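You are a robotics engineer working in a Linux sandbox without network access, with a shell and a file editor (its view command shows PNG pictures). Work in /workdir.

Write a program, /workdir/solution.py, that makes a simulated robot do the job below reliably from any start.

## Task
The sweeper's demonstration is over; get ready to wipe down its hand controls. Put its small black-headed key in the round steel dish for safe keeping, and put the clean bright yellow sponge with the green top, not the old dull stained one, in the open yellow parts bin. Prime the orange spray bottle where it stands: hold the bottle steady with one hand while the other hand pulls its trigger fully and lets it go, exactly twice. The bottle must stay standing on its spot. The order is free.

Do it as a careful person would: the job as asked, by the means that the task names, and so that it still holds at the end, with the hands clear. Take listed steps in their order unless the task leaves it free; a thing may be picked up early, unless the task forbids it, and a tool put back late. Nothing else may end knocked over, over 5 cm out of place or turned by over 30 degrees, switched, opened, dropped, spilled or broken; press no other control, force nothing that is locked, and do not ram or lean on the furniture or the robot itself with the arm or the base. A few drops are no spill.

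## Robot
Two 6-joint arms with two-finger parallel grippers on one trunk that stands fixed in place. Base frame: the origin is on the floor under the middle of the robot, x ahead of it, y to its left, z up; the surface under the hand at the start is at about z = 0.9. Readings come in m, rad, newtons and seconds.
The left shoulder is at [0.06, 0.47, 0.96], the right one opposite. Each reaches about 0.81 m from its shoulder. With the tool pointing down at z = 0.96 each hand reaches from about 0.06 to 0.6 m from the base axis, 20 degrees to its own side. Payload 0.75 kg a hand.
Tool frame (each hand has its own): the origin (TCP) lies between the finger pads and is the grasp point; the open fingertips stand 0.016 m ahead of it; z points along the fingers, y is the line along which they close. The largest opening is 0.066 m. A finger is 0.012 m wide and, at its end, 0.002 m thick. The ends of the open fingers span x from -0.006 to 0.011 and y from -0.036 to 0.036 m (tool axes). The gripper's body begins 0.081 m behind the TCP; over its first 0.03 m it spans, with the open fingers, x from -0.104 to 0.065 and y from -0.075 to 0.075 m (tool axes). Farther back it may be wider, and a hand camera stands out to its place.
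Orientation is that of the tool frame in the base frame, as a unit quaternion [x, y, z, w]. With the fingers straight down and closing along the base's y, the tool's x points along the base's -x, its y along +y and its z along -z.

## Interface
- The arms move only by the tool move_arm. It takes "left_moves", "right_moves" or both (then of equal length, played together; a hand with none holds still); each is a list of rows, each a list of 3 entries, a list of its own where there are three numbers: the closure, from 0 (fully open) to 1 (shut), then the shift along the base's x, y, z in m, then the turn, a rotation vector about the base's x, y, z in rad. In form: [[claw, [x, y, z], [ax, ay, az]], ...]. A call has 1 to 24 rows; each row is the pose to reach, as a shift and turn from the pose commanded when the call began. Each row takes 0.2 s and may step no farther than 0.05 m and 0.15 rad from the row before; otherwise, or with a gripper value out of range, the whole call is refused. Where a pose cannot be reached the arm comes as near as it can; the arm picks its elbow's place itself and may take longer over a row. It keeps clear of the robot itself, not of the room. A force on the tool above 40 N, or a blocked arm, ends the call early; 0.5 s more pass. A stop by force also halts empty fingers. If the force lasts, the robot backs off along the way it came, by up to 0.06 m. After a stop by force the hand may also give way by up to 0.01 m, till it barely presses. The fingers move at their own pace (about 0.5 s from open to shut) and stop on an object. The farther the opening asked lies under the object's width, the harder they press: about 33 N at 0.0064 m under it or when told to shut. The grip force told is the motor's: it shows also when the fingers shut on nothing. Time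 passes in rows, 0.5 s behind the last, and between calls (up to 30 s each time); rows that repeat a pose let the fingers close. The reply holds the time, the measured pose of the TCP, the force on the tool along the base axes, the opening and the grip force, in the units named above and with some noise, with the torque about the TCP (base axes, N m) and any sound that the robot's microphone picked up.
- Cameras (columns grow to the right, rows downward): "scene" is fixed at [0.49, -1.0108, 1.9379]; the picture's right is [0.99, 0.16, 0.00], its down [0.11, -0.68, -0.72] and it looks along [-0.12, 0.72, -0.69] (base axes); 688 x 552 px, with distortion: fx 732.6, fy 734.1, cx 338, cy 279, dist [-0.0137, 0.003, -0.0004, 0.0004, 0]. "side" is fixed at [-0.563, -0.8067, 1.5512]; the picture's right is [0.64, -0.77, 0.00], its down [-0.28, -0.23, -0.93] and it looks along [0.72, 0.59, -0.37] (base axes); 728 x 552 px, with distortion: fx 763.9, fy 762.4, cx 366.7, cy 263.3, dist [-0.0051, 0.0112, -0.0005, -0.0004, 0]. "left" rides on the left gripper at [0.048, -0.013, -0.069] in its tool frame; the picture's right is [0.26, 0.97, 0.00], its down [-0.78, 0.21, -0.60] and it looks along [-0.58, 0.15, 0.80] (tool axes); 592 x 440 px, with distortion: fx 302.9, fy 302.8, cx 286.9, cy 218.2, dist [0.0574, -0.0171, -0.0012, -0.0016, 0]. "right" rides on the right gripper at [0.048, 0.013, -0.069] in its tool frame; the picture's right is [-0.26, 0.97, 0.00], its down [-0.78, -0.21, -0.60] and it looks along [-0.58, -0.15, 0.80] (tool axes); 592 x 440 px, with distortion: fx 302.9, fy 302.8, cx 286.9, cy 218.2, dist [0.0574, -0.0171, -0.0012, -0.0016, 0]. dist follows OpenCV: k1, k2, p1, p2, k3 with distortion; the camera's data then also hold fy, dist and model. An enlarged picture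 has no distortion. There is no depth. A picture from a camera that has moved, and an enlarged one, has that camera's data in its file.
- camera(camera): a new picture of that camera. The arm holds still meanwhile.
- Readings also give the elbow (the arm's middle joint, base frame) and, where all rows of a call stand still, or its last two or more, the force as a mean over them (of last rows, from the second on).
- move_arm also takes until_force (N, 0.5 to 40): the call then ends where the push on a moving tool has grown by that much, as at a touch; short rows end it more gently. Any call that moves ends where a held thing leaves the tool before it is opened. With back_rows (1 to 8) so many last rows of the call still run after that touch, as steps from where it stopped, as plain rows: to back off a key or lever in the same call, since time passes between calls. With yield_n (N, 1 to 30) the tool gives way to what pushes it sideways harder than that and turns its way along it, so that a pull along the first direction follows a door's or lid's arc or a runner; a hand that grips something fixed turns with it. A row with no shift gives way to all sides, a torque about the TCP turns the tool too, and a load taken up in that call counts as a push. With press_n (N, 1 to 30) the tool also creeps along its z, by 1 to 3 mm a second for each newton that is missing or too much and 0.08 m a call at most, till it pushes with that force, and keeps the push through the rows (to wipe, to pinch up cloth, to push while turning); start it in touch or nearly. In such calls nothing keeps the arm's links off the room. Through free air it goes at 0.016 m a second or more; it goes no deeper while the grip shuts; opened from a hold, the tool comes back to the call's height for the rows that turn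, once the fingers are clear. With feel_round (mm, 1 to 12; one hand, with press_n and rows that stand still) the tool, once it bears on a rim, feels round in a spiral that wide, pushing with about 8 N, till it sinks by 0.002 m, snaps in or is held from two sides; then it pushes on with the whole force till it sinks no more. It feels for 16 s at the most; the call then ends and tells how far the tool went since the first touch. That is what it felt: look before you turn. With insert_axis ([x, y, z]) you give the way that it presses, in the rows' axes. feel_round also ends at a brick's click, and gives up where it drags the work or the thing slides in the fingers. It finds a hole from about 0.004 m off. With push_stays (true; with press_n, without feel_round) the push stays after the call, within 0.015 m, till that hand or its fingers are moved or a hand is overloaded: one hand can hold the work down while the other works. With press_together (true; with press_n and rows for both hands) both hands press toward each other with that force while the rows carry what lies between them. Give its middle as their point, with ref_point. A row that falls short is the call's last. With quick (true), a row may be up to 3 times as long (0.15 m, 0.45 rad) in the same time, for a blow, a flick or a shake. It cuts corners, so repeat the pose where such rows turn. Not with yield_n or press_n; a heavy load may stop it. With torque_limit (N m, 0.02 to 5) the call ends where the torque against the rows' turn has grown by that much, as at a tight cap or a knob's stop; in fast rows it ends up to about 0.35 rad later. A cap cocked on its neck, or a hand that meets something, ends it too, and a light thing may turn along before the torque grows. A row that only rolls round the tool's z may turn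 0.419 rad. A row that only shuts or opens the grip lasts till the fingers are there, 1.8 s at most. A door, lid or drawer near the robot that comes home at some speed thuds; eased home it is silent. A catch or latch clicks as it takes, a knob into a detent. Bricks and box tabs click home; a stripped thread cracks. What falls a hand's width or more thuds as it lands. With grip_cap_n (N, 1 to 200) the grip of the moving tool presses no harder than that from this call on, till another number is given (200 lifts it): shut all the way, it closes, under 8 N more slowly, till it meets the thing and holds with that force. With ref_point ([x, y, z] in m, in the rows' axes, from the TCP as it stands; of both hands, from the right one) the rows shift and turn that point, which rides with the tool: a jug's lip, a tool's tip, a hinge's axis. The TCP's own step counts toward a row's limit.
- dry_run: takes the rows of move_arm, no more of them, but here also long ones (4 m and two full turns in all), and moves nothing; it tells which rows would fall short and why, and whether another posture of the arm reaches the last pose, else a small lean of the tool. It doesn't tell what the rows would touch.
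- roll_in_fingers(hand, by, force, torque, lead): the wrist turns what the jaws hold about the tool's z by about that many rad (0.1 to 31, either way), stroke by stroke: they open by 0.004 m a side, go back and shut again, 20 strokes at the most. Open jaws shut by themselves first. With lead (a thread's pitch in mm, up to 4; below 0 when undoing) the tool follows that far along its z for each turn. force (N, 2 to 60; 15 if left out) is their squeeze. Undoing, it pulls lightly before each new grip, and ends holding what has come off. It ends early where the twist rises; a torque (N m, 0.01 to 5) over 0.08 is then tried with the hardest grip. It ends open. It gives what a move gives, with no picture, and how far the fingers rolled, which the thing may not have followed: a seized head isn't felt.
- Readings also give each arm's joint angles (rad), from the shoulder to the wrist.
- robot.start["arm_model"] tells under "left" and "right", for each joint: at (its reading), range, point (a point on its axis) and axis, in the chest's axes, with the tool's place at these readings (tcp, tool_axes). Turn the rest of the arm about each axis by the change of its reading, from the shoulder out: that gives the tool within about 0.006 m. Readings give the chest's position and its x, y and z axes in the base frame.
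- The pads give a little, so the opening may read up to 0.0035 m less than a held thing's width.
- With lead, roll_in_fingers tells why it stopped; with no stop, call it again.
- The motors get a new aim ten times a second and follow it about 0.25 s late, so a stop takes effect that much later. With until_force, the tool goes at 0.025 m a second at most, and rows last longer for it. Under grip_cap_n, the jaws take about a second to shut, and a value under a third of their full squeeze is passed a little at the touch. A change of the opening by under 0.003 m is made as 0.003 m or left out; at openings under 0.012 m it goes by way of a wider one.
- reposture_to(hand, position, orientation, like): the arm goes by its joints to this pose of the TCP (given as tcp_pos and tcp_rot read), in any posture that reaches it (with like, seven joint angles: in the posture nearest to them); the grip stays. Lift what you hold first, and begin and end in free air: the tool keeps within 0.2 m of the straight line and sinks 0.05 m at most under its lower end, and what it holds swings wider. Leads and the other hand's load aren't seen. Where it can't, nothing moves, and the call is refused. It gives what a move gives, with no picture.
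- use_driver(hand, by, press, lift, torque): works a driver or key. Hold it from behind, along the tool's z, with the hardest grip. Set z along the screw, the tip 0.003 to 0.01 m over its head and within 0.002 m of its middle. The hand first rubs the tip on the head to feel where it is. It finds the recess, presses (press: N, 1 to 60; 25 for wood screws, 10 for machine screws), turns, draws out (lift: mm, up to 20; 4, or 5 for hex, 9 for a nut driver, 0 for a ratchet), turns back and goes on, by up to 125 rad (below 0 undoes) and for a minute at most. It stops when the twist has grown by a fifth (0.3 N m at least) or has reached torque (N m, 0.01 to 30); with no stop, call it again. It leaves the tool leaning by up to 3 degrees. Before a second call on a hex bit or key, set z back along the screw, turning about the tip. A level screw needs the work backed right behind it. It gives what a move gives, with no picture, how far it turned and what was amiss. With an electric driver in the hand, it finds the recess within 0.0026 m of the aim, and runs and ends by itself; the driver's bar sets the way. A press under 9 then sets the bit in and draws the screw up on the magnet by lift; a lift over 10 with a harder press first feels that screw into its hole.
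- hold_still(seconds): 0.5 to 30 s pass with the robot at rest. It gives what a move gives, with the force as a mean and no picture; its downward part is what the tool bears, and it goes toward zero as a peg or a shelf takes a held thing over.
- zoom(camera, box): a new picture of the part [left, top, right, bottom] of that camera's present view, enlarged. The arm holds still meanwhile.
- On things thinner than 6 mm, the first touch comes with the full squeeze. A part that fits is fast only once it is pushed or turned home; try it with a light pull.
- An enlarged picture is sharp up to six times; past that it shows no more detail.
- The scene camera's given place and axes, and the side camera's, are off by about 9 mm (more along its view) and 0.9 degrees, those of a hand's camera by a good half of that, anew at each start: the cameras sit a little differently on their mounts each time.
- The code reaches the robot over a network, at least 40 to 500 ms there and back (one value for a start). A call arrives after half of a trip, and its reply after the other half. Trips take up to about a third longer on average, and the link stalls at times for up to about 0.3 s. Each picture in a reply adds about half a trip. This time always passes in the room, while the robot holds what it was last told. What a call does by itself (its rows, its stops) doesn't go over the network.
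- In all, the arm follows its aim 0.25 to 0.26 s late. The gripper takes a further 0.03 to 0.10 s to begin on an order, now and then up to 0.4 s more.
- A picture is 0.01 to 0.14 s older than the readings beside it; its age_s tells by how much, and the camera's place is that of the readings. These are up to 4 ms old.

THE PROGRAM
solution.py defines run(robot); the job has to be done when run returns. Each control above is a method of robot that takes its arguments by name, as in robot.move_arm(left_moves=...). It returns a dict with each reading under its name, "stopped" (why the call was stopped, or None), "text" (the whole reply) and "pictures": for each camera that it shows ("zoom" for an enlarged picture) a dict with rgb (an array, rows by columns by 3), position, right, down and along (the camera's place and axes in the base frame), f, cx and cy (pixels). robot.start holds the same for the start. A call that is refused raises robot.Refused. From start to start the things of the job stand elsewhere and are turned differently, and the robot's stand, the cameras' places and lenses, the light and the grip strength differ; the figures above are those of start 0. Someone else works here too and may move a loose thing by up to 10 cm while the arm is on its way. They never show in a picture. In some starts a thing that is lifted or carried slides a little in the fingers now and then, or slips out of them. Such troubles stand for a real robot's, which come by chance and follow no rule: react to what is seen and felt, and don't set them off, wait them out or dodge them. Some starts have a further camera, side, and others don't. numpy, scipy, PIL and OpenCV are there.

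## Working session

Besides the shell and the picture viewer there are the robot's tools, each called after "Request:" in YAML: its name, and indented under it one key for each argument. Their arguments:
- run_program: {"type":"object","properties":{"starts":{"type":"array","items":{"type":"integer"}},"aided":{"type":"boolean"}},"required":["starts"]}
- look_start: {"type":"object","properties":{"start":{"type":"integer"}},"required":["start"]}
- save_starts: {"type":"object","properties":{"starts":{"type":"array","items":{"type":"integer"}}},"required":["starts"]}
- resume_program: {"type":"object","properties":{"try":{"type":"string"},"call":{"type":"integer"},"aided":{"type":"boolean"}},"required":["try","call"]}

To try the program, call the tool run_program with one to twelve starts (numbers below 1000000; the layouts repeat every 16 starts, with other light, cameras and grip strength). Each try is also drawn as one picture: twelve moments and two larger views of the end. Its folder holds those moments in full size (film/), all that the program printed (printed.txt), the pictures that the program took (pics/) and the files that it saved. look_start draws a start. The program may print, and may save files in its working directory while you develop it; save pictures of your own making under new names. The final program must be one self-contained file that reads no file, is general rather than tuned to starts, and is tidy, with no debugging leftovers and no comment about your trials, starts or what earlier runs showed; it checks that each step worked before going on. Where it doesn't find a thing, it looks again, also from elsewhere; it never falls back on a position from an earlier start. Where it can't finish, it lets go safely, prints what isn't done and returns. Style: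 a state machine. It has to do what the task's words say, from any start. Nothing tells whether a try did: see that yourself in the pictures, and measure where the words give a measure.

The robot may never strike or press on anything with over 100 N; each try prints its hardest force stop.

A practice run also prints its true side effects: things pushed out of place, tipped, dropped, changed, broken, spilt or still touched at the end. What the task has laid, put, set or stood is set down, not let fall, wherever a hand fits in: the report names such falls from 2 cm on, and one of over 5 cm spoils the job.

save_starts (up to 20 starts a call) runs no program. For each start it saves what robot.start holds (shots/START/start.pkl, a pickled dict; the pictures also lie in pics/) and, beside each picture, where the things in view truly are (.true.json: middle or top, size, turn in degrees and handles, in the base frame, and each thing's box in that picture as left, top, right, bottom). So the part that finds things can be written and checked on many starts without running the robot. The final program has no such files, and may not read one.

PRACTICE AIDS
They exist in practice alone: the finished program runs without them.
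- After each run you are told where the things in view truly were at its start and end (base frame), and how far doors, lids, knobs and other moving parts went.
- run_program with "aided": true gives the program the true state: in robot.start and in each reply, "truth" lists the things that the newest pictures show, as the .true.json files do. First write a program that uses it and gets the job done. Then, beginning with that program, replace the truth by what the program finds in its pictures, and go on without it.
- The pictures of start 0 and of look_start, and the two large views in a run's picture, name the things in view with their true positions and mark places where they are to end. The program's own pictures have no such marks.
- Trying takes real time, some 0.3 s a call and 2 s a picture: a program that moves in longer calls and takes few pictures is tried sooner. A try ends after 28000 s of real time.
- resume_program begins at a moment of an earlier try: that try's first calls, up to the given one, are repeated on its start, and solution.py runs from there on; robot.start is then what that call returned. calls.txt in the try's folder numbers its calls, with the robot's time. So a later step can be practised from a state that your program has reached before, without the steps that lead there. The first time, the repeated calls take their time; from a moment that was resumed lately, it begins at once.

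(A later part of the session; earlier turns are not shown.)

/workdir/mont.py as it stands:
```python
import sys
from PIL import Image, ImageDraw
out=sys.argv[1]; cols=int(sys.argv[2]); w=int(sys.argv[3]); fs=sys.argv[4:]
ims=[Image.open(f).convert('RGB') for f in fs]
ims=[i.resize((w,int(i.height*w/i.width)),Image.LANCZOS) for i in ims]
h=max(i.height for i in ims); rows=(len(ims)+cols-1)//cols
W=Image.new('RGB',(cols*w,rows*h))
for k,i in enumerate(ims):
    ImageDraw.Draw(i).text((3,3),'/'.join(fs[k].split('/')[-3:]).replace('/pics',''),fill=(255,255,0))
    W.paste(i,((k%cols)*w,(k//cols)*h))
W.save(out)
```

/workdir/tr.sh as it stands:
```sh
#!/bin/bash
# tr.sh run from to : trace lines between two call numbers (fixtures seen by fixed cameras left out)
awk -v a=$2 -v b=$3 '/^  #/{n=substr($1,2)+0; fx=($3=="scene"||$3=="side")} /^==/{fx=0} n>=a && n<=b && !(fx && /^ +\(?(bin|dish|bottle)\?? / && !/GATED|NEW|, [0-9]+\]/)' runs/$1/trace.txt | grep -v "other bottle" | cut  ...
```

Request:
run_program:
  starts: [0,9,14]
  aided: true

```text
start 0: the program ran to its end; ended at 121 s after 93 calls; force stops 0; side effects: none; picture: runs/031_start0/film.png
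truly, at the start (base frame, m): sweeper key middle [0.37, 0.099, 0.903], turned -180.0 degrees; steel parts dish middle [0.366, 0.245, 0.921], turned 78.0 degrees; sponge middle [0.35, -0.114, 0.916]; parts bin middle [0.404, -0.361, 0.962], turned 154.0 degrees; degreaser spray middle [0.574, 0.002, 1.035], turned -62.0 degrees; degreaser spray trigger middle [0.557, 0.035, 1.125], turned to -0.0 degrees (shut 0.0, open 20.0); glass cleaner spray trigger middle [0.586, -0.533, 1.125], turned to -0.0 degrees (shut 0.0, open 20.0); glass cleaner spray middle [0.62, -0.52, 1.035], turned 20.0 degrees; measuring jug middle [0.64, 0.52, 0.972], turned -80.0 degrees
truly, at the end (base frame, m): sweeper key middle [0.37, 0.099, 0.903], turned -180.0 degrees; steel parts dish middle [0.366, 0.245, 0.921], turned 78.0 degrees; sponge middle [0.367, -0.064, 0.916]; parts bin middle [0.404, -0.361, 0.962], turned 154.0 degrees; degreaser spray middle [0.574, 0.002, 1.035], turned -62.0 degrees; degreaser spray trigger middle [0.557, 0.035, 1.125], turned to -0.0 degrees (shut 0.0, open 20.0); microfibre cloth middle [0.708, -0.192, 0.903], its own corners [[0.826, -0.078, 0.903], [0.602, -0.073, 0.904], [0.595, -0.299, 0.903], [0.819, -0.304, 0.904]], 100% lying open; measuring jug middle [0.64, 0.52, 0.972], turned -80.0 degrees; torch middle [0.63, 0.23, 0.922], turned -90.0 degrees
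truly, parts that move: degreaser spray trigger turns from 0 (shut) to 20 (open) degrees: -0 at the start, -0 to -0 on the way, -0 at the end; glass cleaner spray trigger turns from 0 (shut) to 20 (open) degrees: -0 at the start, -0 to -0 on the way, -0 at the end
(0.018, 200)
   grip w 20 g 11.6 top+19 in tool [ 5. -0. 12.]
   up w 19 g 8.0 top+21 in tool [ 6. -2. 20.]
   up w 19 g 7.8 top+27 in tool [ 7. -1. 18.]
   swung w 19 g 8.1 top+27 in tool [ 6. -2. 19.]
(0.0, 8)
   grip w 26 g 7.4 top+18 in tool [ 4.  0. 10.]
   up w 24 g 5.8 top+20 in tool [ 6. -3. 18.]
   up w 24 g 5.1 top+23 in tool [ 6. -2. 17.]
   swung w 24 g 5.8 top+23 in tool [ 6. -4. 18.]
(0.0, 13)
   grip w 21 g 9.1 top+18 in tool [ 2.  1. 12.]
   up w 16 g 10.7 top+20 in tool [ 1.  3. 17.]
   up w 16 g 10.1 top+23 in tool [ 2.  2. 18.]
   swung w 16 g 10.5 top+22 in tool [ 2.  4. 18.]

start 9: the program ran to its end; ended at 134 s after 96 calls; force stops 0; side effects: none; picture: runs/031_start9/film.png
truly, at the start (base frame, m): sweeper key middle [0.37, 0.199, 0.903], turned -180.0 degrees; steel parts dish middle [0.413, 0.364, 0.921], turned -42.0 degrees; sponge middle [0.499, -0.07, 0.916]; parts bin middle [0.406, -0.284, 0.962], turned 70.0 degrees; degreaser spray middle [0.365, 0.039, 1.035], turned 153.0 degrees; degreaser spray trigger middle [0.398, 0.022, 1.125], turned to -0.0 degrees (shut 0.0, open 20.0); glass cleaner spray trigger middle [0.586, -0.433, 1.125], turned to -0.0 degrees (shut 0.0, open 20.0); glass cleaner spray middle [0.62, -0.42, 1.035], turned 20.0 degrees
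truly, at the end (base frame, m): sweeper key middle [0.37, 0.199, 0.903], turned -180.0 degrees; steel parts dish middle [0.413, 0.364, 0.921], turned -42.0 degrees; sponge middle [0.524, -0.04, 0.916]; parts bin middle [0.406, -0.284, 0.962], turned 70.0 degrees; degreaser spray middle [0.365, 0.039, 1.035], turned 153.0 degrees; degreaser spray trigger middle [0.398, 0.022, 1.125], turned to -0.0 degrees (shut 0.0, open 20.0); microfibre cloth middle [0.708, -0.092, 0.903], its own corners [[0.826, 0.022, 0.903], [0.602, 0.027, 0.904], [0.595, -0.199, 0.903], [0.819, -0.204, 0.904]], 100% lying open; spare blue fuse middle [0.797, 0.099, 0.902], turned -160.0 degrees; glass cleaner spray middle [0.62, -0.42, 1.035], turned 20.0 degrees; two-way radio middle [0.75, -0.35, 0.992], turned -150.0 degrees; glass cleaner spray trigger middle [0.586, -0.433, 1.125], turned to -0.0 degrees (shut 0.0, open 20.0); torch middle [0.63, 0.33, 0.922], turned -90.0 degrees; spanner middle [0.92, -0.07, 0.904], turned -95.0 degrees; old stained sponge middle [0.85, -0.31, 0.916]
truly, parts that move: degreaser spray trigger turns from 0 (shut) to 20 (open) degrees: -0 at the start, -0 to -0 on the way, -0 at the end; glass cleaner spray trigger turns from 0 (shut) to 20 (open) degrees: -0 at the start, -0 to -0 on the way, -0 at the end
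(0.018, 200)
   grip w 21 g 11.3 top+19 in tool [ 1. -5. 13.]
   up w 20 g 7.8 top+20 in tool [ 3. -8. 23.]
   up w 20 g 7.8 top+19 in tool [ 3. -8. 23.]
   swung w 20 g 7.6 top+20 in tool [ 2. -9. 24.]
(0.0, 8)
   grip w 28 g 6.5 top+18 in tool [ 2.  4. 15.]
   up w 23 g 5.5 top+18 in tool [ 1.  8. 22.]
   up w 20 g 6.2 top+24 in tool [ 0.  8. 22.]
   swung w 20 g 5.6 top+24 in tool [-0.  8. 24.]
(0.0, 13)
   grip w 23 g 8.9 top+18 in tool [ 2.  4. 15.]
   up w 15 g 12.3 top+19 in tool [-1.  7. 20.]
   up w 15 g 11.8 top+21 in tool [-0.  7. 21.]
   swung w 15 g 11.4 top+21 in tool [-1.  7. 21.]

start 14: the program ran to its end; ended at 109 s after 94 calls; force stops 0; side effects: none; picture: runs/031_start14/film.png
truly, at the start (base frame, m): sweeper key middle [0.47, 0.149, 0.903], turned -180.0 degrees; steel parts dish middle [0.591, 0.278, 0.921], turned 134.0 degrees; sponge middle [0.6, -0.136, 0.916]; parts bin middle [0.527, -0.409, 0.962], turned 173.0 degrees; degreaser spray middle [0.558, 0.065, 1.035], turned -33.0 degrees; degreaser spray trigger middle [0.527, 0.085, 1.125], turned to -0.0 degrees (shut 0.0, open 20.0); glass cleaner spray trigger middle [0.686, -0.483, 1.125], turned to -0.0 degrees (shut 0.0, open 20.0)
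truly, at the end (base frame, m): sweeper key middle [0.47, 0.149, 0.903], turned -180.0 degrees; steel parts dish middle [0.591, 0.278, 0.921], turned 134.0 degrees; sponge middle [0.636, -0.108, 0.916]; parts bin middle [0.527, -0.409, 0.962], turned 173.0 degrees; degreaser spray middle [0.558, 0.065, 1.035], turned -33.0 degrees; degreaser spray trigger middle [0.527, 0.085, 1.125], turned to -0.0 degrees (shut 0.0, open 20.0); microfibre cloth middle [0.808, -0.142, 0.903], its own corners [[0.926, -0.028, 0.903], [0.702, -0.023, 0.904], [0.695, -0.249, 0.903], [0.919, -0.254, 0.904]], 100% lying open; glass cleaner spray middle [0.72, -0.47, 1.035], turned 20.0 degrees; glass cleaner spray trigger middle [0.686, -0.483, 1.125], turned to -0.0 degrees (shut 0.0, open 20.0); two-way radio middle [0.85, -0.4, 0.992], turned -150.0 degrees; spare blue fuse middle [0.897, 0.049, 0.902], turned -160.0 degrees; old stained sponge middle [0.95, -0.36, 0.916]; spanner middle [1.02, -0.12, 0.904], turned -95.0 degrees; torch middle [0.73, 0.28, 0.922], turned -90.0 degrees
truly, parts that move: degreaser spray trigger turns from 0 (shut) to 20 (open) degrees: -0 at the start, -0 to -0 on the way, -0 at the end; glass cleaner spray trigger turns from 0 (shut) to 20 (open) degrees: -0 at the start, -0 to -0 on the way, -0 at the end
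(0.018, 200)
   grip w 20 g 10.9 top+23 in tool [  0. -10.  17.]
   up w 19 g 7.8 top+21 in tool [  1. -15.  25.]
   up w 19 g 8.3 top+26 in tool [  0. -16.  25.]
   swung w 19 g 8.0 top+26 in tool [  0. -16.  26.]
(0.0, 8)
   grip w 27 g 6.9 top+20 in tool [ -2. -12.  18.]
   up w 25 g 4.8 top+21 in tool [ -2. -15.  26.]
   up w 25 g 5.0 top+29 in tool [ -0. -17.  26.]
   swung w 25 g 5.1 top+30 in tool [ -1. -17.  27.]
(0.0, 13)
   grip w 23 g 9.0 top+21 in tool [ 7. 10. 19.]
   up w 16 g 10.7 top+24 in tool [ 6. 16. 25.]
   up w 15 g 11.2 top+29 in tool [ 6. 16. 24.]
   swung w 15 g 11.2 top+29 in tool [ 5. 19. 24.]
```

```bash
cd /workdir && for d in runs/030_*; do ls $d/fit_000_side.jpg >/dev/null 2>&1 && echo -n "side " || echo -n "none "; done; echo; ./tr.sh 030_start18 76 110 170 | grep -v "(dish\|(bottle"; ./tr.sh 030_start24 17 45 170 | grep -v "^     [bs(d]"; ./tr.sh 030_start23 40 60 170 | head -30; grep -n "other bottle" runs/030_start23/trace.txt | head
```

```text
side side side side side side side side side side side side 
  #76 camera scene
     bin 0.92 0.79 502 [3.0 -57.9 0.8|-0.0 0.0 -1.1] at 0.415 -0.408 -21 chi [99, 0]
!! setback
== RECOVER SpongeErrand at call 76, 111 s
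== CARRY SpongeErrand at call 76, 111 s
  #77 camera scene
  #78 camera right
     plan right cost 0.17 own 0.09 clear [50.] q [ 0.55  0.03  1.05 -0.73  1.86 -0.95] 0.0s
  #79 r 7 rows tcp [ 0.427 -0.395  1.248] w 24.5 g 5 F 21 q [ 0.56  0.03  1.05 -0.74  1.85 -0.93]  
  #80 camera scene
  #81 camera right
     (bin? 0.85 0.12 140 in sight 0.11)
  #82 camera scene
  #83 camera right
     plan right cost 0.14 own 0.02 clear [50.] q [ 0.57  0.05  0.98 -0.74  1.9  -0.97] 0.0s
  #84 r 1 rows tcp [ 0.423 -0.391  1.26 ] w 24.5 g 6 F 24 q [ 0.57  0.06  0.97 -0.77  1.9  -0.95]  
  #85 camera scene
  #86 camera right
     bin 0.85 0.15 165 [1.8 5.1 -2.3|-0.0 0.0 -178.9] at 0.418 -0.405 160 chi [0]
     plan right cost 1.64 own 0.73 clear [13. 13. 16.] q [ 0.26  0.06  1.91 -0.12  1.03 -0.89] 2.8s
  #87 r 8 rows tcp [ 0.412 -0.398  1.09 ] w 24.5 g 5 F 15 q [ 0.28 -0.34  1.92 -0.16  1.03 -0.83]  
  #88 camera scene
  #89 camera right
     held fit 0.13 0.68 155 [ 1. -7. -0.  1.  2. -4.]
     held None centre in tool [ 3.5 -6.1 14.4]
  #90 camera right
  #91 camera scene
== SET_DOWN SpongeErrand at call 91, 126 s
  #92 r 9 rows tcp [ 0.433 -0.394  0.991] w 24.5 g 6 F 6 q [ 0.26 -0.08  1.93 -0.13  1.01 -0.86]  
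     settle miss (tool) [-1.9 -0.9  0.3]
  #93 r 9 rows tcp [ 0.433 -0.391  0.934] w 24.5 g 5 F 13 q [ 0.27  0.07  1.93 -0.15  1.   -0.84]  
  #94 r 2 rows tcp [ 0.433 -0.391  0.934] w 65.9 g 0 F 4 q [ 0.27  0.07  1.93 -0.15  1.   -0.84]  
  #95 r 4 rows tcp [ 0.433 -0.391  0.959] w 65.9 g 0 F 17 q [ 0.27 -0.    1.94 -0.15  1.   -0.85]  
  #96 camera right
  #97 r 2 rows tcp [ 0.433 -0.392  0.959] w 36.0 g 0 F 8 q [ 0.27 -0.    1.94 -0.15  1.   -0.84]  
  #98 camera right
  #99 r 2 rows tcp [ 0.433 -0.392  0.959] w 65.9 g 0 F 11 q [ 0.27 -0.    1.94 -0.15  1.   -0.84]  
     clings False
  #100 r 2 rows tcp [ 0.433 -0.392  0.959] w 65.9 g 0 F 9 q [ 0.27 -0.    1.94 -0.15  1.   -0.84]  
  #101 r 5 rows tcp [ 0.423 -0.395  1.045] w 65.9 g 0 F 9 q [ 0.27 -0.23  1.94 -0.15  1.   -0.83]  
== FIND SpongeErrand at call 101, 146 s
     plan right cost 0.27 own 0.20 clear [50.] q [ 0.2  -0.31  1.38 -0.18  1.77 -1.6 ] 0.0s
  #102 r 8 rows tcp [ 0.35  -0.451  1.222] w 65.9 g 0 F 9 q [ 0.2  -0.3   1.37 -0.2   1.77 -1.58]  
  #103 camera scene
  #104 camera right
     bin 0.73 0.91 895 [9.1 -7.2 3.0|-0.5 -0.2 0.2] at 0.427 -0.417 -21 chi [1]
     bottle 0.89 0.71 273 [-5.0 1.0 0.3|0.0 -0.0 0.2] at 0.486 0.053 104 chi [0]
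     dish 0.92 0.58 82 [1.1 1.2 0.1|-0.0 -0.0 -0.3] at 0.432 0.302 0 chi [0]
  #105 camera right
     inside True
== CHOOSE SpongeErrand at call 105, 149 s
  #106 r 16 rows tcp [ 0.313 -0.471  1.233] w 65.9 g 0 F 16 q [ 0.03 -0.44  1.44 -0.04  1.75  0.02]  
  #107 camera scene
== PLAN_PRIMING Priming at call 107, 155 s
     plan left cost 0.73 own 0.64 clear [50.] q [-1.17 -0.12  1.2   0.66  1.47  1.31] 0.0s
  #108 l 11 rows tcp [0.37  0.348 1.258] w 65.9 g 0 F 16 q [-0.59 -0.28  1.31  0.36  1.59  0.71]  
  #109 camera scene
  #110 camera side
  #17 camera scene
  #18 camera left
     key 0.98 1.00 224 [4.8 5.8 -2.6|0.1 -0.0 2.0] at 0.518 0.168 -88 chi [2]
     plan left cost 0.11 own 0.04 clear [45. 50. 45. 37. 30.] q [-0.54  0.59  1.01 -0.12  1.37  1.04] 0.1s
== PICK KeyErrand at call 18, 11 s
  #19 l 2 rows tcp [0.499 0.182 1.012] w 43.9 g 0 F 4 q [-0.45  0.48  1.1  -0.36  1.42 -0.87]  
  #20 l 10 rows tcp [0.51  0.171 0.997] w 43.9 g 0 F 14 q [-0.49  0.54  1.04 -0.28  1.4   0.13]  
  #21 camera scene
  #22 l 9 rows tcp [0.519 0.16  0.981] w 43.9 g 0 F 24 q [-0.53  0.59  0.99 -0.19  1.38  1.03]  
  #23 camera scene
  #24 camera left
     key 0.90 1.00 248 [-0.1 -2.3 -2.9|0.2 0.1 -0.2] at 0.516 0.164 -90 chi [0]
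  #25 l 4 rows tcp [0.518 0.161 0.939] w 43.9 g 0 F 7 q [-0.52  0.65  1.02 -0.19  1.35  1.04]  
  #26 camera left
!! setback
== RECOVER KeyErrand at call 26, 20 s
  #27 l 2 rows tcp [0.519 0.162 0.936] w 66.0 g 0 F 7 q [-0.52  0.65  1.02 -0.19  1.35  1.04]  
  #28 l 3 rows tcp [0.519 0.163 0.983] w 66.0 g 0 F 15 q [-0.52  0.57  1.02 -0.19  1.35  1.04]  
== CHOOSE KeyErrand at call 28, 22 s
== FIND KeyErrand at call 28, 22 s
     plan left cost 0.25 own 0.17 clear [50.] q [-0.34  0.19  1.15  0.18  1.5   1.55] 0.0s
  #29 l 8 rows tcp [0.512 0.339 1.13 ] w 66.0 g 0 F 22 q [-0.33  0.2   1.11  0.1   1.51  1.54]  
  #30 camera scene
  #31 camera side
  #32 camera left
  #33 camera left
     inside False
     plan left cost 0.22 own 0.11 clear [50.] q [-0.61  0.53  0.98  0.09  1.48  1.55] 0.0s
  #34 l 7 rows tcp [0.506 0.179 1.012] w 66.0 g 0 F 25 q [-0.59  0.52  0.99  0.02  1.47  1.56]  
  #35 camera scene
  #36 camera left
  #37 zoom left
  #38 camera scene
  #39 zoom scene
  #40 zoom scene
  #41 zoom scene
  #42 camera side
  #43 zoom side
  #44 zoom side
     plan left cost 0.22 own 0.15 clear [50.] q [-0.25 -0.23  1.3   0.16  1.76  1.68] 0.0s
  #45 l 13 rows tcp [0.368 0.418 1.226] w 66.0 g 0 F 17 q [-0.22 -0.24  1.3   0.08  1.76  1.69]  
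  #40 l 2 rows tcp [0.416 0.205 0.916] w 25.6 g 6 F 12 q [-0.68  0.42  1.48  0.1   1.33  0.87]  
  #41 l 2 rows tcp [0.416 0.205 0.916] w 25.0 g 25 F 9 q [-0.68  0.42  1.48  0.1   1.33  0.87]  
  #42 l 5 rows tcp [0.418 0.204 0.955] w 25.0 g 25 F 18 q [-0.68  0.33  1.48  0.1   1.33  0.87]  
== CARRY KeyErrand at call 42, 38 s
  #43 l 2 rows tcp [0.418 0.204 0.978] w 25.0 g 25 F 19 q [-0.68  0.28  1.48  0.1   1.33  0.87]  
  #44 camera scene
     sponge 0.90 0.84 148 [-0.3 0.5 -0.1|0.0 0.0 -0.2] at 0.491 -0.097 123 chi [0]
     plan left cost 0.07 own 0.02 clear [50. 50. 50. 48. 42. 37. 32.] q [-0.39  0.39  1.23  0.11  1.46  0.86] 0.1s
  #45 l 8 rows tcp [0.516 0.305 1.01 ] w 25.0 g 24 F 23 q [-0.38  0.39  1.2   0.09  1.47  0.9 ]  
  #46 camera scene
     sponge 0.94 0.88 162 [0.0 0.1 -0.1|0.0 0.0 0.1] at 0.492 -0.097 123 chi [0]
  #47 camera left
     dish 0.86 0.39 375 [1.5 1.0 1.3|-0.1 -0.0 -2.2] at 0.522 0.305 0 chi [0]
  #48 camera scene
     sponge 0.94 0.88 162 [0.0 0.1 -0.1|0.0 0.0 0.0] at 0.492 -0.097 123 chi [0]
== SET_DOWN KeyErrand at call 48, 42 s
  #49 l 6 rows tcp [0.514 0.304 0.944] w 25.0 g 25 F 4 q [-0.39  0.51  1.23  0.1   1.46  0.89]  
  #50 l 3 rows tcp [0.517 0.305 0.935] w 25.0 g 25 F 25 q [-0.39  0.54  1.21  0.1   1.47  0.89]  
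     settle miss (tool) [-0.2 -0.4  0.7]
  #51 l 2 rows tcp [0.517 0.305 0.935] w 43.9 g 0 F 5 q [-0.39  0.54  1.21  0.1   1.47  0.89]  
  #52 l 4 rows tcp [0.515 0.306 1.011] w 43.9 g 0 F 6 q [-0.39  0.39  1.21  0.1   1.47  0.89]  
  #53 l 2 rows tcp [0.516 0.306 1.012] w 65.9 g 0 F 8 q [-0.39  0.39  1.2   0.1   1.47  0.89]  
== FIND KeyErrand at call 53, 50 s
     plan left cost 0.20 own 0.15 clear [50.] q [-0.53  0.17  1.19  0.33  1.66  0.91] 0.0s
  #54 l 5 rows tcp [0.459 0.307 1.126] w 65.9 g 0 F 10 q [-0.53  0.16  1.18  0.3   1.66  0.94]  
  #55 camera scene
     (sponge? 0.72 0.25 39 in sight 0.19)
  #56 camera left
     dish 0.85 0.94 447 [-2.4 -1.2 3.0|-0.1 -0.1 -2.2] at 0.518 0.303 -0 chi [1]
     bottle 0.99 0.42 450 [2.0 -3.5 -3.6|0.3 0.2 -3.4] at 0.547 0.085 -170 chi [2]
5:     other bottle NEW 0.75 0.88 151 [0.0 -0.0 0.0|0.0 0.0 0.0] at 0.674 -0.425 170 chi [0]
7:     other bottle 0.43 0.49 160 [4.4 16.8 -0.9|-0.1 -0.1 0.5] at 0.680 -0.414 176 chi [0]
25:     (other bottle? 0.44 0.56 119 in sight 0.73)
26:     other bottle 0.50 0.60 160 [-75.5 -8.1 -0.7|-0.1 0.0 -167.2] at 0.600 -0.429 9 chi [44, 0]
36:     (other bottle? None in sight 0.84)
37:     other bottle 0.75 0.88 157 [75.9 12.8 -0.6|-0.0 0.0 5.4] at 0.674 -0.417 13 chi [40, 0]
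50:     other bottle 0.77 0.87 154 [-0.2 0.4 -0.5|-0.0 0.0 -0.3] at 0.674 -0.417 12 chi [0]
60:     other bottle 0.76 0.87 154 [-0.0 0.1 -0.5|-0.0 -0.0 -0.6] at 0.674 -0.418 11 chi [0]
63:     other bottle 0.67 0.47 235 [1.9 -4.3 -0.5|-0.0 -0.2 4.8] at 0.676 -0.422 16 chi [1]
75:     other bottle 0.69 0.91 145 [-1.0 2.5 -0.4|-0.0 0.0 -0.2] at 0.674 -0.419 17 chi [0]
```

```bash
cd /workdir && for d in runs/030_* runs/027_*; do echo -n "$d | "; awk '/== CARRY Sponge/{c=1} c&&/camera right/{r=1;next} /^  #/{r=0} c&&r&&/bin/{print "  "$0} /== SET_DOWN Sponge/{print " SD"} c&&/inside/{exit}' $d/trace.txt | cut -c1-70 | tr -s ' ' | tr '\n' ';' | sed 's/ at [^;]*//g'; echo; done; ls shots | tr '\n' ' '; for d in shots/*; do ls $d/pics | grep -q side || echo no side in $d; done
```

```text
runs/030_start16 |  SD; bin 0.93 0.85 845 [1.2 0.7 -0.8|-0.1 0.0 0.0];
runs/030_start17 |  (bin? 0.50 0.06 100 in sight 0.14); SD; bin 0.81 0.65 675 [3.2 25.9 1.1|-0.1 0.2 179.7];
runs/030_start18 |  (bin? 0.85 0.12 140 in sight 0.11); bin 0.85 0.15 165 [1.8 5.1 -2.3|-0.0 0.0 -178.9]; SD; bin 0.73 0.91 895 [9.1 -7.2 3.0|-0.5 -0.2 0.2];
runs/030_start20 |  SD; bin 0.89 0.79 620 [-1.7 -4.2 -1.3|-0.2 0.0 179.5];
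runs/030_start21 |  SD; bin 0.81 0.71 710 [-2.4 0.8 -2.6|-0.0 0.4 -1.0];
runs/030_start23 |  bin 0.79 0.21 475 [0.5 1.7 -1.3|-0.0 0.1 -0.8]; SD; bin 0.76 0.64 665 [0.2 33.2 2.6|-0.1 -0.1 -179.8];
runs/030_start24 |  bin 0.84 0.16 365 [-0.9 2.1 -0.7|-0.0 0.1 0.8]; SD; bin 0.60 0.86 725 [-0.3 -2.7 -3.5|0.0 0.1 -0.4];
runs/030_start25 |  bin 0.80 0.74 705 [2.7 0.6 2.7|-0.0 -0.4 0.2];
runs/030_start26 |  SD; bin 0.78 0.94 900 [-0.6 3.5 0.2|-0.0 -0.6 0.2];
runs/030_start28 |  bin 0.62 0.14 265 [-3.6 0.6 1.0|0.1 -0.0 -1.5]; SD; bin 0.79 0.65 620 [-0.7 -0.3 -1.8|-0.2 0.2 -0.2];
runs/030_start29 |  bin 0.65 0.16 405 [0.9 -2.1 -3.1|0.0 0.1 -0.4]; SD; bin 0.62 0.67 570 [4.6 26.1 -13.1|-0.0 -0.1 -179.0];
runs/030_start30 |  SD; bin 0.82 0.81 930 [-3.6 1.3 -5.4|-0.2 0.4 0.5];
runs/027_start3 |  SD; bin 0.88 0.65 700 [-5.7 -0.8 -1.6|-0.2 0.4 -1.1];
runs/027_start31 |  bin 0.86 0.11 335 [-0.2 4.1 -0.2|0.0 0.0 -0.4]; SD; bin 0.75 0.78 705 [-2.0 -0.4 -1.3|0.2 -0.2 -0.4];
runs/027_start6 |  SD; bin 0.91 0.83 980 [-3.1 -1.2 0.3|-0.4 -0.0 0.2];
0 1 10 11 12 13 14 15 2 3 4 5 6 7 8 9 
```

```bash
cd /workdir && for s in 17 23 29; do d=runs/030_start$s; awk '/^  #/{n=$1" "$3} /^==/{st=$2} /^     bin/&&n~/right/{print st,n,$0}' $d/trace.txt | cut -c1-130; echo; done; cat src/30_vision.py
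```

```text
CALIBRATE #8 right      bin 0.72 0.46 655 [10.1 27.2 8.6|1.1 -1.3 -3.6] at 0.423 -0.282 -96 chi [3]
FIND #69 right      bin 0.74 0.74 490 [3.5 -5.5 -1.4|-0.4 0.0 -0.7] at 0.419 -0.315 -93 chi [1]
FIND #107 right      bin 0.81 0.65 675 [3.2 25.9 1.1|-0.1 0.2 179.7] at 0.418 -0.279 87 chi [12]

CALIBRATE #8 right      bin 0.92 0.46 630 [3.8 -1.1 6.2|1.0 -0.7 178.0] at 0.520 -0.344 89 chi [0]
FIND #62 right      bin 0.85 0.91 925 [1.0 0.4 -4.1|-0.1 0.9 -0.3] at 0.514 -0.347 -89 chi [1]
FIND #66 right      bin 0.97 0.28 540 [-2.9 0.6 -0.8|0.6 -0.5 -0.8] at 0.512 -0.346 -90 chi [1]
CARRY #90 right      bin 0.79 0.21 475 [0.5 1.7 -1.3|-0.0 0.1 -0.8] at 0.513 -0.345 -90 chi [0]
FIND #104 right      bin 0.76 0.64 665 [0.2 33.2 2.6|-0.1 -0.1 -179.8] at 0.513 -0.313 91 chi [21]

CALIBRATE #8 right      bin 0.47 0.72 525 [9.9 7.8 -6.3|0.0 0.9 -2.1] at 0.404 -0.376 -92 chi [1]
FIND #74 right      bin 0.94 0.77 855 [-6.0 -2.7 0.9|0.1 0.2 0.9] at 0.397 -0.378 -89 chi [1]
CARRY #97 right      bin 0.65 0.16 405 [0.9 -2.1 -3.1|0.0 0.1 -0.4] at 0.408 -0.377 -91 chi [0]
FIND #111 right      bin 0.62 0.67 570 [4.6 26.1 -13.1|-0.0 -0.1 -179.0] at 0.412 -0.349 91 chi [18]

# ---------------------------------------------------------------- pictures

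class View:
    """A picture freed of distortion, with its camera's frame and what is in doubt about that frame."""

    def __init__(self, picture, camera=None, correction=np.eye(4)):
        self.camera, self.f, self.centre = camera, picture['f'], np.array([picture['cx'], picture['cy']])
        rgb = np.ascontiguousarray(picture['rgb'])
        self.size = np.array(rgb.shape[1::-1])
        if picture.get('dist') is not None:
            lens = np.array([[self.f, 0, self.centre[0]], [0, picture.get('fy', self.f), self.centre[1]], [0, 0, 1]])
            pinhole = lens.copy()
            pinhole[1, 1] = self.f
            maps = cv2.initUndistortRectifyMap(lens, np.asarray(picture['dist'], float), None, pinhole,
                                               rgb.shape[1::-1], cv2.CV_32FC1)
            rgb = cv2.remap(rgb, *maps, cv2.INTER_LINEAR, borderMode=cv2.BORDER_REPLICATE)
        self.rgb = cv2.GaussianBlur(rgb.astype(np.float32) + 1, (0, 0), 0.8)
        axes = np.column_stack([picture['right'], picture['down'], picture['along']])
        self.given = frame(Rotation.from_matrix(axes).as_matrix(), picture['position'])
        self.pose = correction @ self.given
        self.slopes = None      # how the camera's errors move it
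        self.doubt = None       # the covariance of that motion
        self.blocked = np.zeros(rgb.shape[:2], np.uint8)
        self.colours = {}

    def local(self, points):
        return (points - self.pose[:3, 3]) @ self.pose[:3, :3]

    def project(self, points):
        local = self.local(points)
        return self.centre + self.f * local[..., :2] / np.maximum(local[..., 2:], 0.01)

    def gradient(self, points, normals):
        """The shift in pixels along each normal for a metre's shift of its point."""
        local = self.local(points)
        slope = np.column_stack([normals, -(normals * local[:, :2]).sum(1) / local[:, 2]])
        return self.f / local[:, 2:] * slope @ self.pose[:3, :3].T

    def on_level(self, pixel, z):
        """Where the pixel's ray comes down to the height z; None if it doesn't."""
        ray = self.pose[:3, :3] @ np.append((pixel - self.centre) / self.f, 1)
        length = (z - self.pose[2, 3]) / ray[2]
        return self.pose[:3, 3] + length * ray if length > 0 else None

    def shows(self, points):
        pixels = self.project(points)
        index = np.clip(pixels, 0, self.size - 1).astype(int)
        within = ((pixels > 4) & (pixels < self.size - 5)).all(1) & (self.local(points)[:, 2] > 0.02)
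        return within & (self.blocked[index[:, 1], index[:, 0]] == 0)

    def stamp(self, parts, covers=()):
        """The silhouette of a solid, less that of its covers."""
        mask = np.zeros_like(self.blocked)
        for value, solid in ((1, parts), (0, covers)):
            for part in solid:
                if self.local(part)[:, 2].min() > 0.005:
                    fill(mask, self.project(part), value)
        return mask

    def block(self, parts, rim=5):
        """Marks what a solid hides."""
        self.blocked |= cv2.dilate(self.stamp(parts), np.ones((2 * rim + 1, 2 * rim + 1), np.uint8))

    def colour(self, test):
        if test not in self.colours:
            self.colours[test] = test(*np.moveaxis(self.rgb, -1, 0)).astype(np.float32)
        return self.colours[test]


def fill(image, pixels, value=1):
    hull = cv2.convexHull(np.clip(pixels, -4000, 4000).astype(np.float32))
    cv2.fillConvexPoly(image, np.rint(hull * 8).astype(np.int32), value, shift=3)


def sample(image, pixels):
    pixels = pixels.astype(np.float32)
    return cv2.remap(image, pixels[..., 0], pixels[..., 1], cv2.INTER_LINEAR, borderMode=cv2.BORDER_REPLICATE)


def saturation(r, g, b):
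    high, low = np.maximum(np.maximum(r, g), b), np.minimum(np.minimum(r, g), b)
    return (high - low) / (high + low + 20)


def wood(r, g, b):
    return (abs(g / r - 0.78) < 0.1) & (abs(b / g - 0.7) < 0.13) & (r > 60)


def of_wood(values, r, g, b, usual):
    """The median of the values over the table top's pixels."""
    top = wood(r, g, b)
    return np.median(values[top]) if top.mean() > 0.03 else usual


def orange(r, g, b):
    """Glossy orange, with its pink glints."""
    body = ramp(g / r, 0.67, 0.57) * ramp(g / r, 0.2, 0.28) * ramp(b / r, 0.5, 0.38) * ramp(r, 25, 50)
    hue = (g - b) / np.maximum(r - b, 1)
    return np.maximum(body, ramp(hue, 0.34, 0.26) * ramp(r - g, 12, 19) * ramp(b / r, 0.3, 0.4) * ramp(r, 70, 100))


def yellow(r, g, b):
    return ramp(g / r, 0.62, 0.7) * ramp(g / r, 1.1, 1.0) * ramp(b / g, 0.56, 0.44) * ramp(r, 30, 50)


def green(r, g, b):
    return ramp(g / r, 1.1, 1.35) * ramp(g / b, 1.1, 1.3) * ramp(g - np.maximum(r, b), 3, 7)


def foam(r, g, b):
    return ramp(g / r, 0.6, 0.68) * ramp(g / r, 1.1, 1.0) * ramp(b / g / of_wood(b / g, r, g, b, 0.7), 0.92, 0.8)


def blue(r, g, b):
    return ramp(b / r, 1.6, 2.2) * ramp(b / g, 1.25, 1.5) * ramp(b, 25, 45)


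def dark(r, g, b):
    return ramp(np.maximum(np.maximum(r, g), b), 90, 35)


def unseen(r, g, b):
    """Black may be a part of the robot, so it says nothing on what lies behind it."""
    return (np.maximum(np.maximum(r, g), b) < 62) & (saturation(r, g, b) < 0.13)


def grey(r, g, b):
    level = saturation(r, g, b)
    return ramp(level / of_wood(level, r, g, b, 0.25), 0.7, 0.35)


def steel(r, g, b):
    return grey(r, g, b) * ramp(g, 30, 50)


def black(r, g, b):
    return ramp(r / of_wood(r, r, g, b, 150), 0.7, 0.5) * ramp(saturation(r, g, b), 0.2, 0.12)


# ---------------------------------------------------------------- fitting shapes to pictures

@dataclass(eq=False)
class Shape:
    """A thing as it rests on the table, in its own frame."""
    colour: object          # the colour of the parts
    parts: list
    period: float           # it looks the same after this turn; 0 if it is round
    covers: tuple = ()      # parts of other colours
    marker: object = None   # the colour by which it is first spotted, if that is another one
    trim: tuple = None      # a second colour that it has to show, and the parts of that colour
    field: Field = None     # of all that a hand must keep clear of
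    lopsided: bool = False  # its ends differ in a way that matters to its outline alone
    least_fill: float = 0.8
    least_score: float = 0.6

    def __post_init__(self):
        corners = np.vstack(self.parts)
        self.middle, self.extent = corners[:, 2].mean(), np.ptp(corners, axis=0).max()

    def at(self, spot):
        pose = standing(spot)
        return posed(pose, self.parts), posed(pose, self.covers)


@dataclass
class Sighting:
    shape: Shape
    spot: np.ndarray         # x, y, yaw, and how far it seems raised and leant
    information: np.ndarray  # what the edges tell of those six numbers
    pull: np.ndarray         # where the edges alone would draw them, weighted by that information
    score: float             # how much of the outline in sight lies on an edge of the right colour
    seen: float              # how much of the outline is in sight
    support: float           # the length of those edges, in pixels


def outline(view, parts, covers=(), spacing=4.0):
    """Points on the edge of a solid's silhouette, and their outward normals in the picture."""
    hulls = []
    for part in (*parts, *covers):
        pixels = np.clip(view.project(part), -4000, 4000)
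        order = cv2.convexHull(pixels.astype(np.float32), returnPoints=False)[:, 0]
        sides = np.roll(pixels[order], -1, 0) - pixels[order]
        lengths = np.linalg.norm(sides, axis=1) + 1e-9
        hulls.append((part[order], pixels[order], lengths, sides[:, ::-1] * [1, -1] / lengths[:, None]))
    points, normals = [], []
    for k, (corners, _, lengths, outward) in enumerate(hulls[:len(parts)]):
        ends = np.cumsum(lengths)
        along = np.arange(spacing / 2, ends[-1], spacing)
        side = np.searchsorted(ends, along)
        share = ((ends[side] - along) / lengths[side])[:, None]
        spots = corners[side] * share + np.roll(corners, -1, 0)[side] * (1 - share)
        beside = view.project(spots) + 1.5 * outward[side]
        free = np.ones(len(spots), bool)
        for _, pixels, _, others in hulls[:k] + hulls[k + 1:]:
            free &= (beside @ others.T - (pixels * others).sum(1)).max(1) > 0
        points.append(spots[free])
        normals.append(outward[side][free])
    return np.vstack(points), np.vstack(normals)


def nearest_edges(view, colour, pixels, normals, reach):
    """How far out along each normal the colour ends, and whether it clearly ends there."""
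    steps = np.arange(-reach - 2, reach + 2.1, 0.5 if reach < 10 else 1.0)
    width = 4 if reach < 10 else 3
    line = pixels[:, None] + steps[:, None] * normals[:, None]
    sums = np.cumsum(np.pad(sample(view.colour(colour), line), ((0, 0), (1, 0))), 1)
    drop = (2 * sums[:, width:-width] - sums[:, :-2 * width] - sums[:, 2 * width:]) / width
    places = (steps[width - 1:-width] + steps[width:len(steps) - width + 1]) / 2
    best = (drop * (1 - 0.4 * abs(places) / reach)).argmax(1)
    offset, clear = places[best], drop[np.arange(len(best)), best] > 0.3
    edge = pixels + offset[:, None] * normals
    clear &= sample(view.blocked, (edge + 2 * normals)[None])[0] == 0
    if reach < 6:
        across = sample(view.rgb, edge[:, None] + np.linspace(-3, 3, 13)[:, None] * normals[:, None])
        change = across[:, 0] - across[:, -1]
        share = ((across - across[:, -1:]) @ change[..., None])[..., 0] / ((change ** 2).sum(1)[:, None] + 1)
        offset = offset + np.clip(np.clip(share, 0, 1).sum(1) / 2 - 3.25, -1.5, 1.5)
    return offset, clear


def robust_step(slopes, misses, noise, spread, prior, off_prior):
    """One Gauss-Newton step that discounts misses beyond the spread; gives it and its information matrix."""
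    step, information = np.zeros(len(prior)), prior
    for width in (3 * spread, 1.5 * spread, spread, spread):
        weights = 1 / (1 + ((misses - slopes @ step) / width) ** 2) ** 2 / noise ** 2
        information = slopes.T * weights @ slopes + prior
        step = np.linalg.solve(information, slopes.T @ (weights * misses) - prior @ off_prior)
    return step, information


def stencil(view, parts, covers, scale, corner, size):
    """A solid's silhouette (1) and a band around it (-1), in a scaled window of the picture."""
    inside, covered = np.zeros(size[::-1], np.uint8), np.zeros(size[::-1], np.uint8)
    for image, solid in ((inside, parts), (covered, covers)):
        for part in solid:
            fill(image, (view.project(part) - corner + 0.5) * scale - 0.5)
    band = cv2.dilate(inside, cv2.getStructuringElement(cv2.MORPH_ELLIPSE, (11, 11)))
    return (2.0 * inside - band).astype(np.float32) * (1 - covered)


def evidence(view, shape, scale, corner, size):
    """In the same window: 1 where the picture has the shape's colour, -1 where not, 0 where it can't tell."""
    image = 2 * view.colour(shape.colour) - 1
    if shape.marker is not black:
        image = np.where((image < 0) & (view.colour(unseen) > 0), -0.15, image)
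    image = (image * (1 - view.blocked)).astype(np.float32)
    if scale < 0.8:
        image = cv2.GaussianBlur(image, (0, 0), 0.4 / scale)
    return cv2.warpAffine(image, np.column_stack([scale * np.eye(2), (0.5 - corner) * scale - 0.5]), tuple(size))


def rough_matches(view, shape, spots, radius):
    """For each spot, the shift of the silhouette in the picture that suits best: (merit, spot, shift)."""
    depth = view.local(np.append(spots[0][:2], TABLE_Z + shape.middle))[2]
    solids = [shape.at(spot) for spot in spots]
    pixels = view.project(np.vstack([np.vstack(parts) for parts, _ in solids]))
    slack = min(radius * view.f / max(depth, 0.05), 150)
    low, high = np.maximum(pixels.min(0), -slack), np.minimum(pixels.max(0), view.size + slack)
    if (high - low < 4).any():
        return []
    scale = min(1.5, 60 / np.sqrt(np.prod(high - low)))
    corner, size, pad = low - 6 / scale, ((high - low) * scale).astype(int) + 12, int(slack * scale) + 1
    field = evidence(view, shape, scale, corner - pad / scale, size + 2 * pad)
    away = np.hypot(*np.mgrid[-pad:pad + 1, -pad:pad + 1]) / pad
    matches = []
    for spot, (parts, covers) in zip(spots, solids):
        pattern = stencil(view, parts, covers, scale, corner, size)
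        merit = cv2.matchTemplate(field, pattern, cv2.TM_CCORR) / (abs(pattern).sum() + 1) - 0.03 * away ** 2
        row, column = np.unravel_index(merit.argmax(), merit.shape)
        matches.append((merit[row, column], spot, (np.array([column, row]) - pad) / scale))
    return matches


def edge_slopes(view, spot, points, normals):
    """How far each edge point moves along its normal with each of the spot's six numbers."""
    slope = view.gradient(points, normals)
    return np.hstack([slope, np.cross(points - standing(spot)[:3, 3], slope)])[:, [0, 1, 5, 2, 3, 4]]


def fit(view, shape, spot, shift, leeway):
    """Pulls the shape's outline onto the picture's edges; leeway is how far x, y and yaw may be off."""
    start = np.concatenate([spot, np.zeros(3)])
    levelling = motion_at(standing(spot)[:3, 3])[3:]
    doubt = levelling @ view.doubt @ levelling.T + np.diag([2 * MM, 0.5 * DEG, 0.5 * DEG]) ** 2
    prior = np.linalg.inv(block_diag(np.diag(leeway) ** 2, doubt))
    extent = min(np.ptp(view.project(np.vstack(shape.at(spot)[0])), axis=0).max(), 400)
    spacing = np.clip(extent / 40, 1.5, 5)
    points, normals = outline(view, *shape.at(spot), spacing)
    near = (view.local(points)[:, 2] > 0.03) & (abs(view.project(points) + shift - view.size / 2) < view.size / 2).all(1)
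    slopes = edge_slopes(view, start, points[near], normals[near])
    spot = start + robust_step(slopes, normals[near] @ shift, 15, 100, prior, np.zeros(6))[0]
    for reach in (*np.maximum(extent * np.array([0.09, 0.07, 0.05, 0.03, 0.02]), 3), 4, 3, 3):
        points, normals = outline(view, *shape.at(spot), spacing)
        in_sight = view.shows(points)
        if in_sight.sum() < 12:
            return None
        points, normals = points[in_sight], normals[in_sight]
        pixels, slopes = view.project(points), edge_slopes(view, spot, points, normals)
        misses, clear = nearest_edges(view, shape.colour, pixels, normals, reach)
        pixels_a_mm = view.f * MM / np.median(view.local(points)[:, 2])
        noise = np.hypot(2.5, 1.2 * pixels_a_mm) * (1 + reach / 8)
        step, information = robust_step(slopes[clear], misses[clear], noise, max(reach / 2.5, 1.5), prior, spot - start)
        spot = spot + step
    on_edge = clear & (abs(misses - slopes @ step) < np.hypot(1.5, 0.6 * pixels_a_mm))
    inner = (pixels - 2.5 * normals)[None]
    hidden = (sample(view.colour(unseen), inner)[0] > 0.5) & (sample(view.colour(shape.colour), inner)[0] < 0.5)
    hidden &= ~on_edge
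    inside = view.stamp(*shape.at(spot)) > view.blocked
    coloured = view.colour(shape.colour)[inside] > 0.5
    filled = coloured.sum() / ((coloured | (view.colour(unseen)[inside] == 0)).sum() + 1)
    strain = spot[3:] @ prior[3:, 3:] @ spot[3:]
    score = on_edge.sum() / ((~hidden).sum() + 1) * min(1, filled / shape.least_fill) ** 2 - 0.01 * max(0, strain - 12)
    return Sighting(shape, spot, information - prior, prior @ (spot - start), score,
                    (~hidden).sum() / len(in_sight), on_edge.sum() * spacing)


def match(view, shape, xy, radius, yaw=None):
    """The best fit of the shape near a place, at any yaw or near the given one; None if there is none."""
    period = shape.period * (2 if shape.lopsided else 1)
    if not period:
        yaws, leeway = [0.0], 1e-3
    elif yaw is None:
        yaws, leeway = np.arange(0, period, 15 * DEG), 0.3
    else:
        yaws, leeway = np.arange(yaw, yaw + period - 1, np.pi), 0.12
    matches = rough_matches(view, shape, [np.append(xy[:2], yaw) for yaw in yaws], radius)
    tried, sightings = [], []
    for merit, spot, shift in sorted(matches, key=lambda m: -m[0]):
        if len(tried) < 4 and merit > 0.05 and all(abs(wrap(spot[2] - t, period)) > 0.6 for t in tried):
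            tried.append(spot[2])
            sighting = fit(view, shape, spot, shift, (radius, radius, leeway))
            if sighting and yaw is not None and shape.period > np.pi and spot[2] != yaw:
                sighting.score -= 0.05 if convincing(sighting) else 1
            sightings.append(sighting)
    return max(filter(None, sightings), key=worth, default=None)


def worth(sighting):
    return sighting.score * min(1.0, 0.4 + sighting.seen)


def convincing(sighting):
    """Whether a sighting can stand by itself."""
    return sighting is not None and sighting.score >= sighting.shape.least_score and sighting.seen >= 0.5


def plausible(sighting):
    """Whether a sighting will do for a thing that was expected there."""
    return sighting is not None and (sighting.score >= sighting.shape.least_score and sighting.seen >= 0.3
                                     or sighting.score >= 0.4 and sighting.support >= 150)


def in_work_zone(place, margin=0.0):
    return all(low - margin < value < high + margin for value, (low, high) in zip(place, WORK_ZONE))


def candidates(view, shape):
    """Places in the work zone with a patch of the shape's colour and about its size, the likeliest first."""
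    mask = ((view.colour(shape.marker or shape.colour) > 0.5) & (view.blocked == 0)).astype(np.uint8)
    mask = cv2.morphologyEx(mask, cv2.MORPH_OPEN, np.ones((3, 3), np.uint8))
    _, _, stats, centres = cv2.connectedComponentsWithStats(mask)
    found = []
    for area, centre in zip(stats[1:, cv2.CC_STAT_AREA], centres[1:]):
        place = view.on_level(centre, TABLE_Z + shape.middle) if area >= 12 else None
        if place is not None and in_work_zone(place, 0.05):
            pixels = view.project(np.vstack(shape.at([*place[:2], 0.8])[0])).astype(np.float32)
            share = area / (cv2.contourArea(cv2.convexHull(pixels)) + 1)
            if 0.15 < share < (1.6 if shape.marker else 4):
                found.append((abs(np.log(share / 0.8)), place))
    return [place for _, place in sorted(found, key=lambda f: f[0])[:6]]


def trimmed(view, sighting):
    """Whether the thing has its second colour, as far as that part of it is in sight."""
    if sighting.shape.trim is None:
        return True
    colour, parts = sighting.shape.trim
    patch = view.stamp(posed(standing(sighting.spot), parts), sighting.shape.at(sighting.spot)[0]) > view.blocked
    return patch.sum() < 40 or view.colour(colour)[patch].mean() > 0.25


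def search(view, shape):
    """The sightings of the shape anywhere in the picture, the best first."""
    sightings = [match(view, shape, place, 0.45 * shape.extent) for place in candidates(view, shape)]
    return sorted((s for s in sightings if s and in_work_zone(s.spot) and trimmed(view, s)), key=worth, reverse=True)


def fit_mount(views, openings):
    """The frame of a hand's camera from views of the fingers, all in the tool frame, and how well it fits."""
    given = views[0].pose
    prior = np.diag(np.array([6 * MM] * 3 + [0.35 * DEG] * 3) ** -2)
    fits = []
    for shift in [np.zeros(3)] + [sign * 8 * MM * axis for axis in np.eye(3) for sign in (1, -1)]:
        change = np.concatenate([shift, np.zeros(3)])
        for reach in (45, 35, 25, 15, 9, 5, 4, 3):
            slopes, misses, count = [], [], 0
            for view, opening in zip(views, openings):
                view.pose = moved(given, change)
                points, normals = outline(view, fingers(opening, [FINGER_END]))
                keep = view.shows(points) & (points[:, 2] > FINGER_END[:, 2].min() + MM)
                points, normals = points[keep], normals[keep]
                offset, clear = nearest_edges(view, dark, view.project(points), normals, reach)
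                slope = view.gradient(points, normals)
                slopes.append(-np.hstack([slope, np.cross(points - view.pose[:3, 3], slope)])[clear])
                misses.append(offset[clear])
                count += len(points)
            misses = np.concatenate(misses)
            change += robust_step(np.vstack(slopes), misses, 2 + reach / 4, max(reach / 2.5, 1), prior, change)[0]
        fits.append((moved(given, change), (abs(misses) < 1.2).sum() / count))
        if fits[-1][1] > 0.8:
            break
    return max(fits, key=lambda f: f[1])
```

```bash
cd /workdir && python3 mont.py /tmp/m1.png 3 592 runs/030_start17/fit_069_right.jpg runs/030_start17/fit_107_right.jpg runs/030_start17/fit_008_right.jpg runs/030_start23/fit_062_right.jpg runs/030_start23/fit_104_right.jpg runs/030_start29/fit_111_right.jpg
```

```text
(no output)
```

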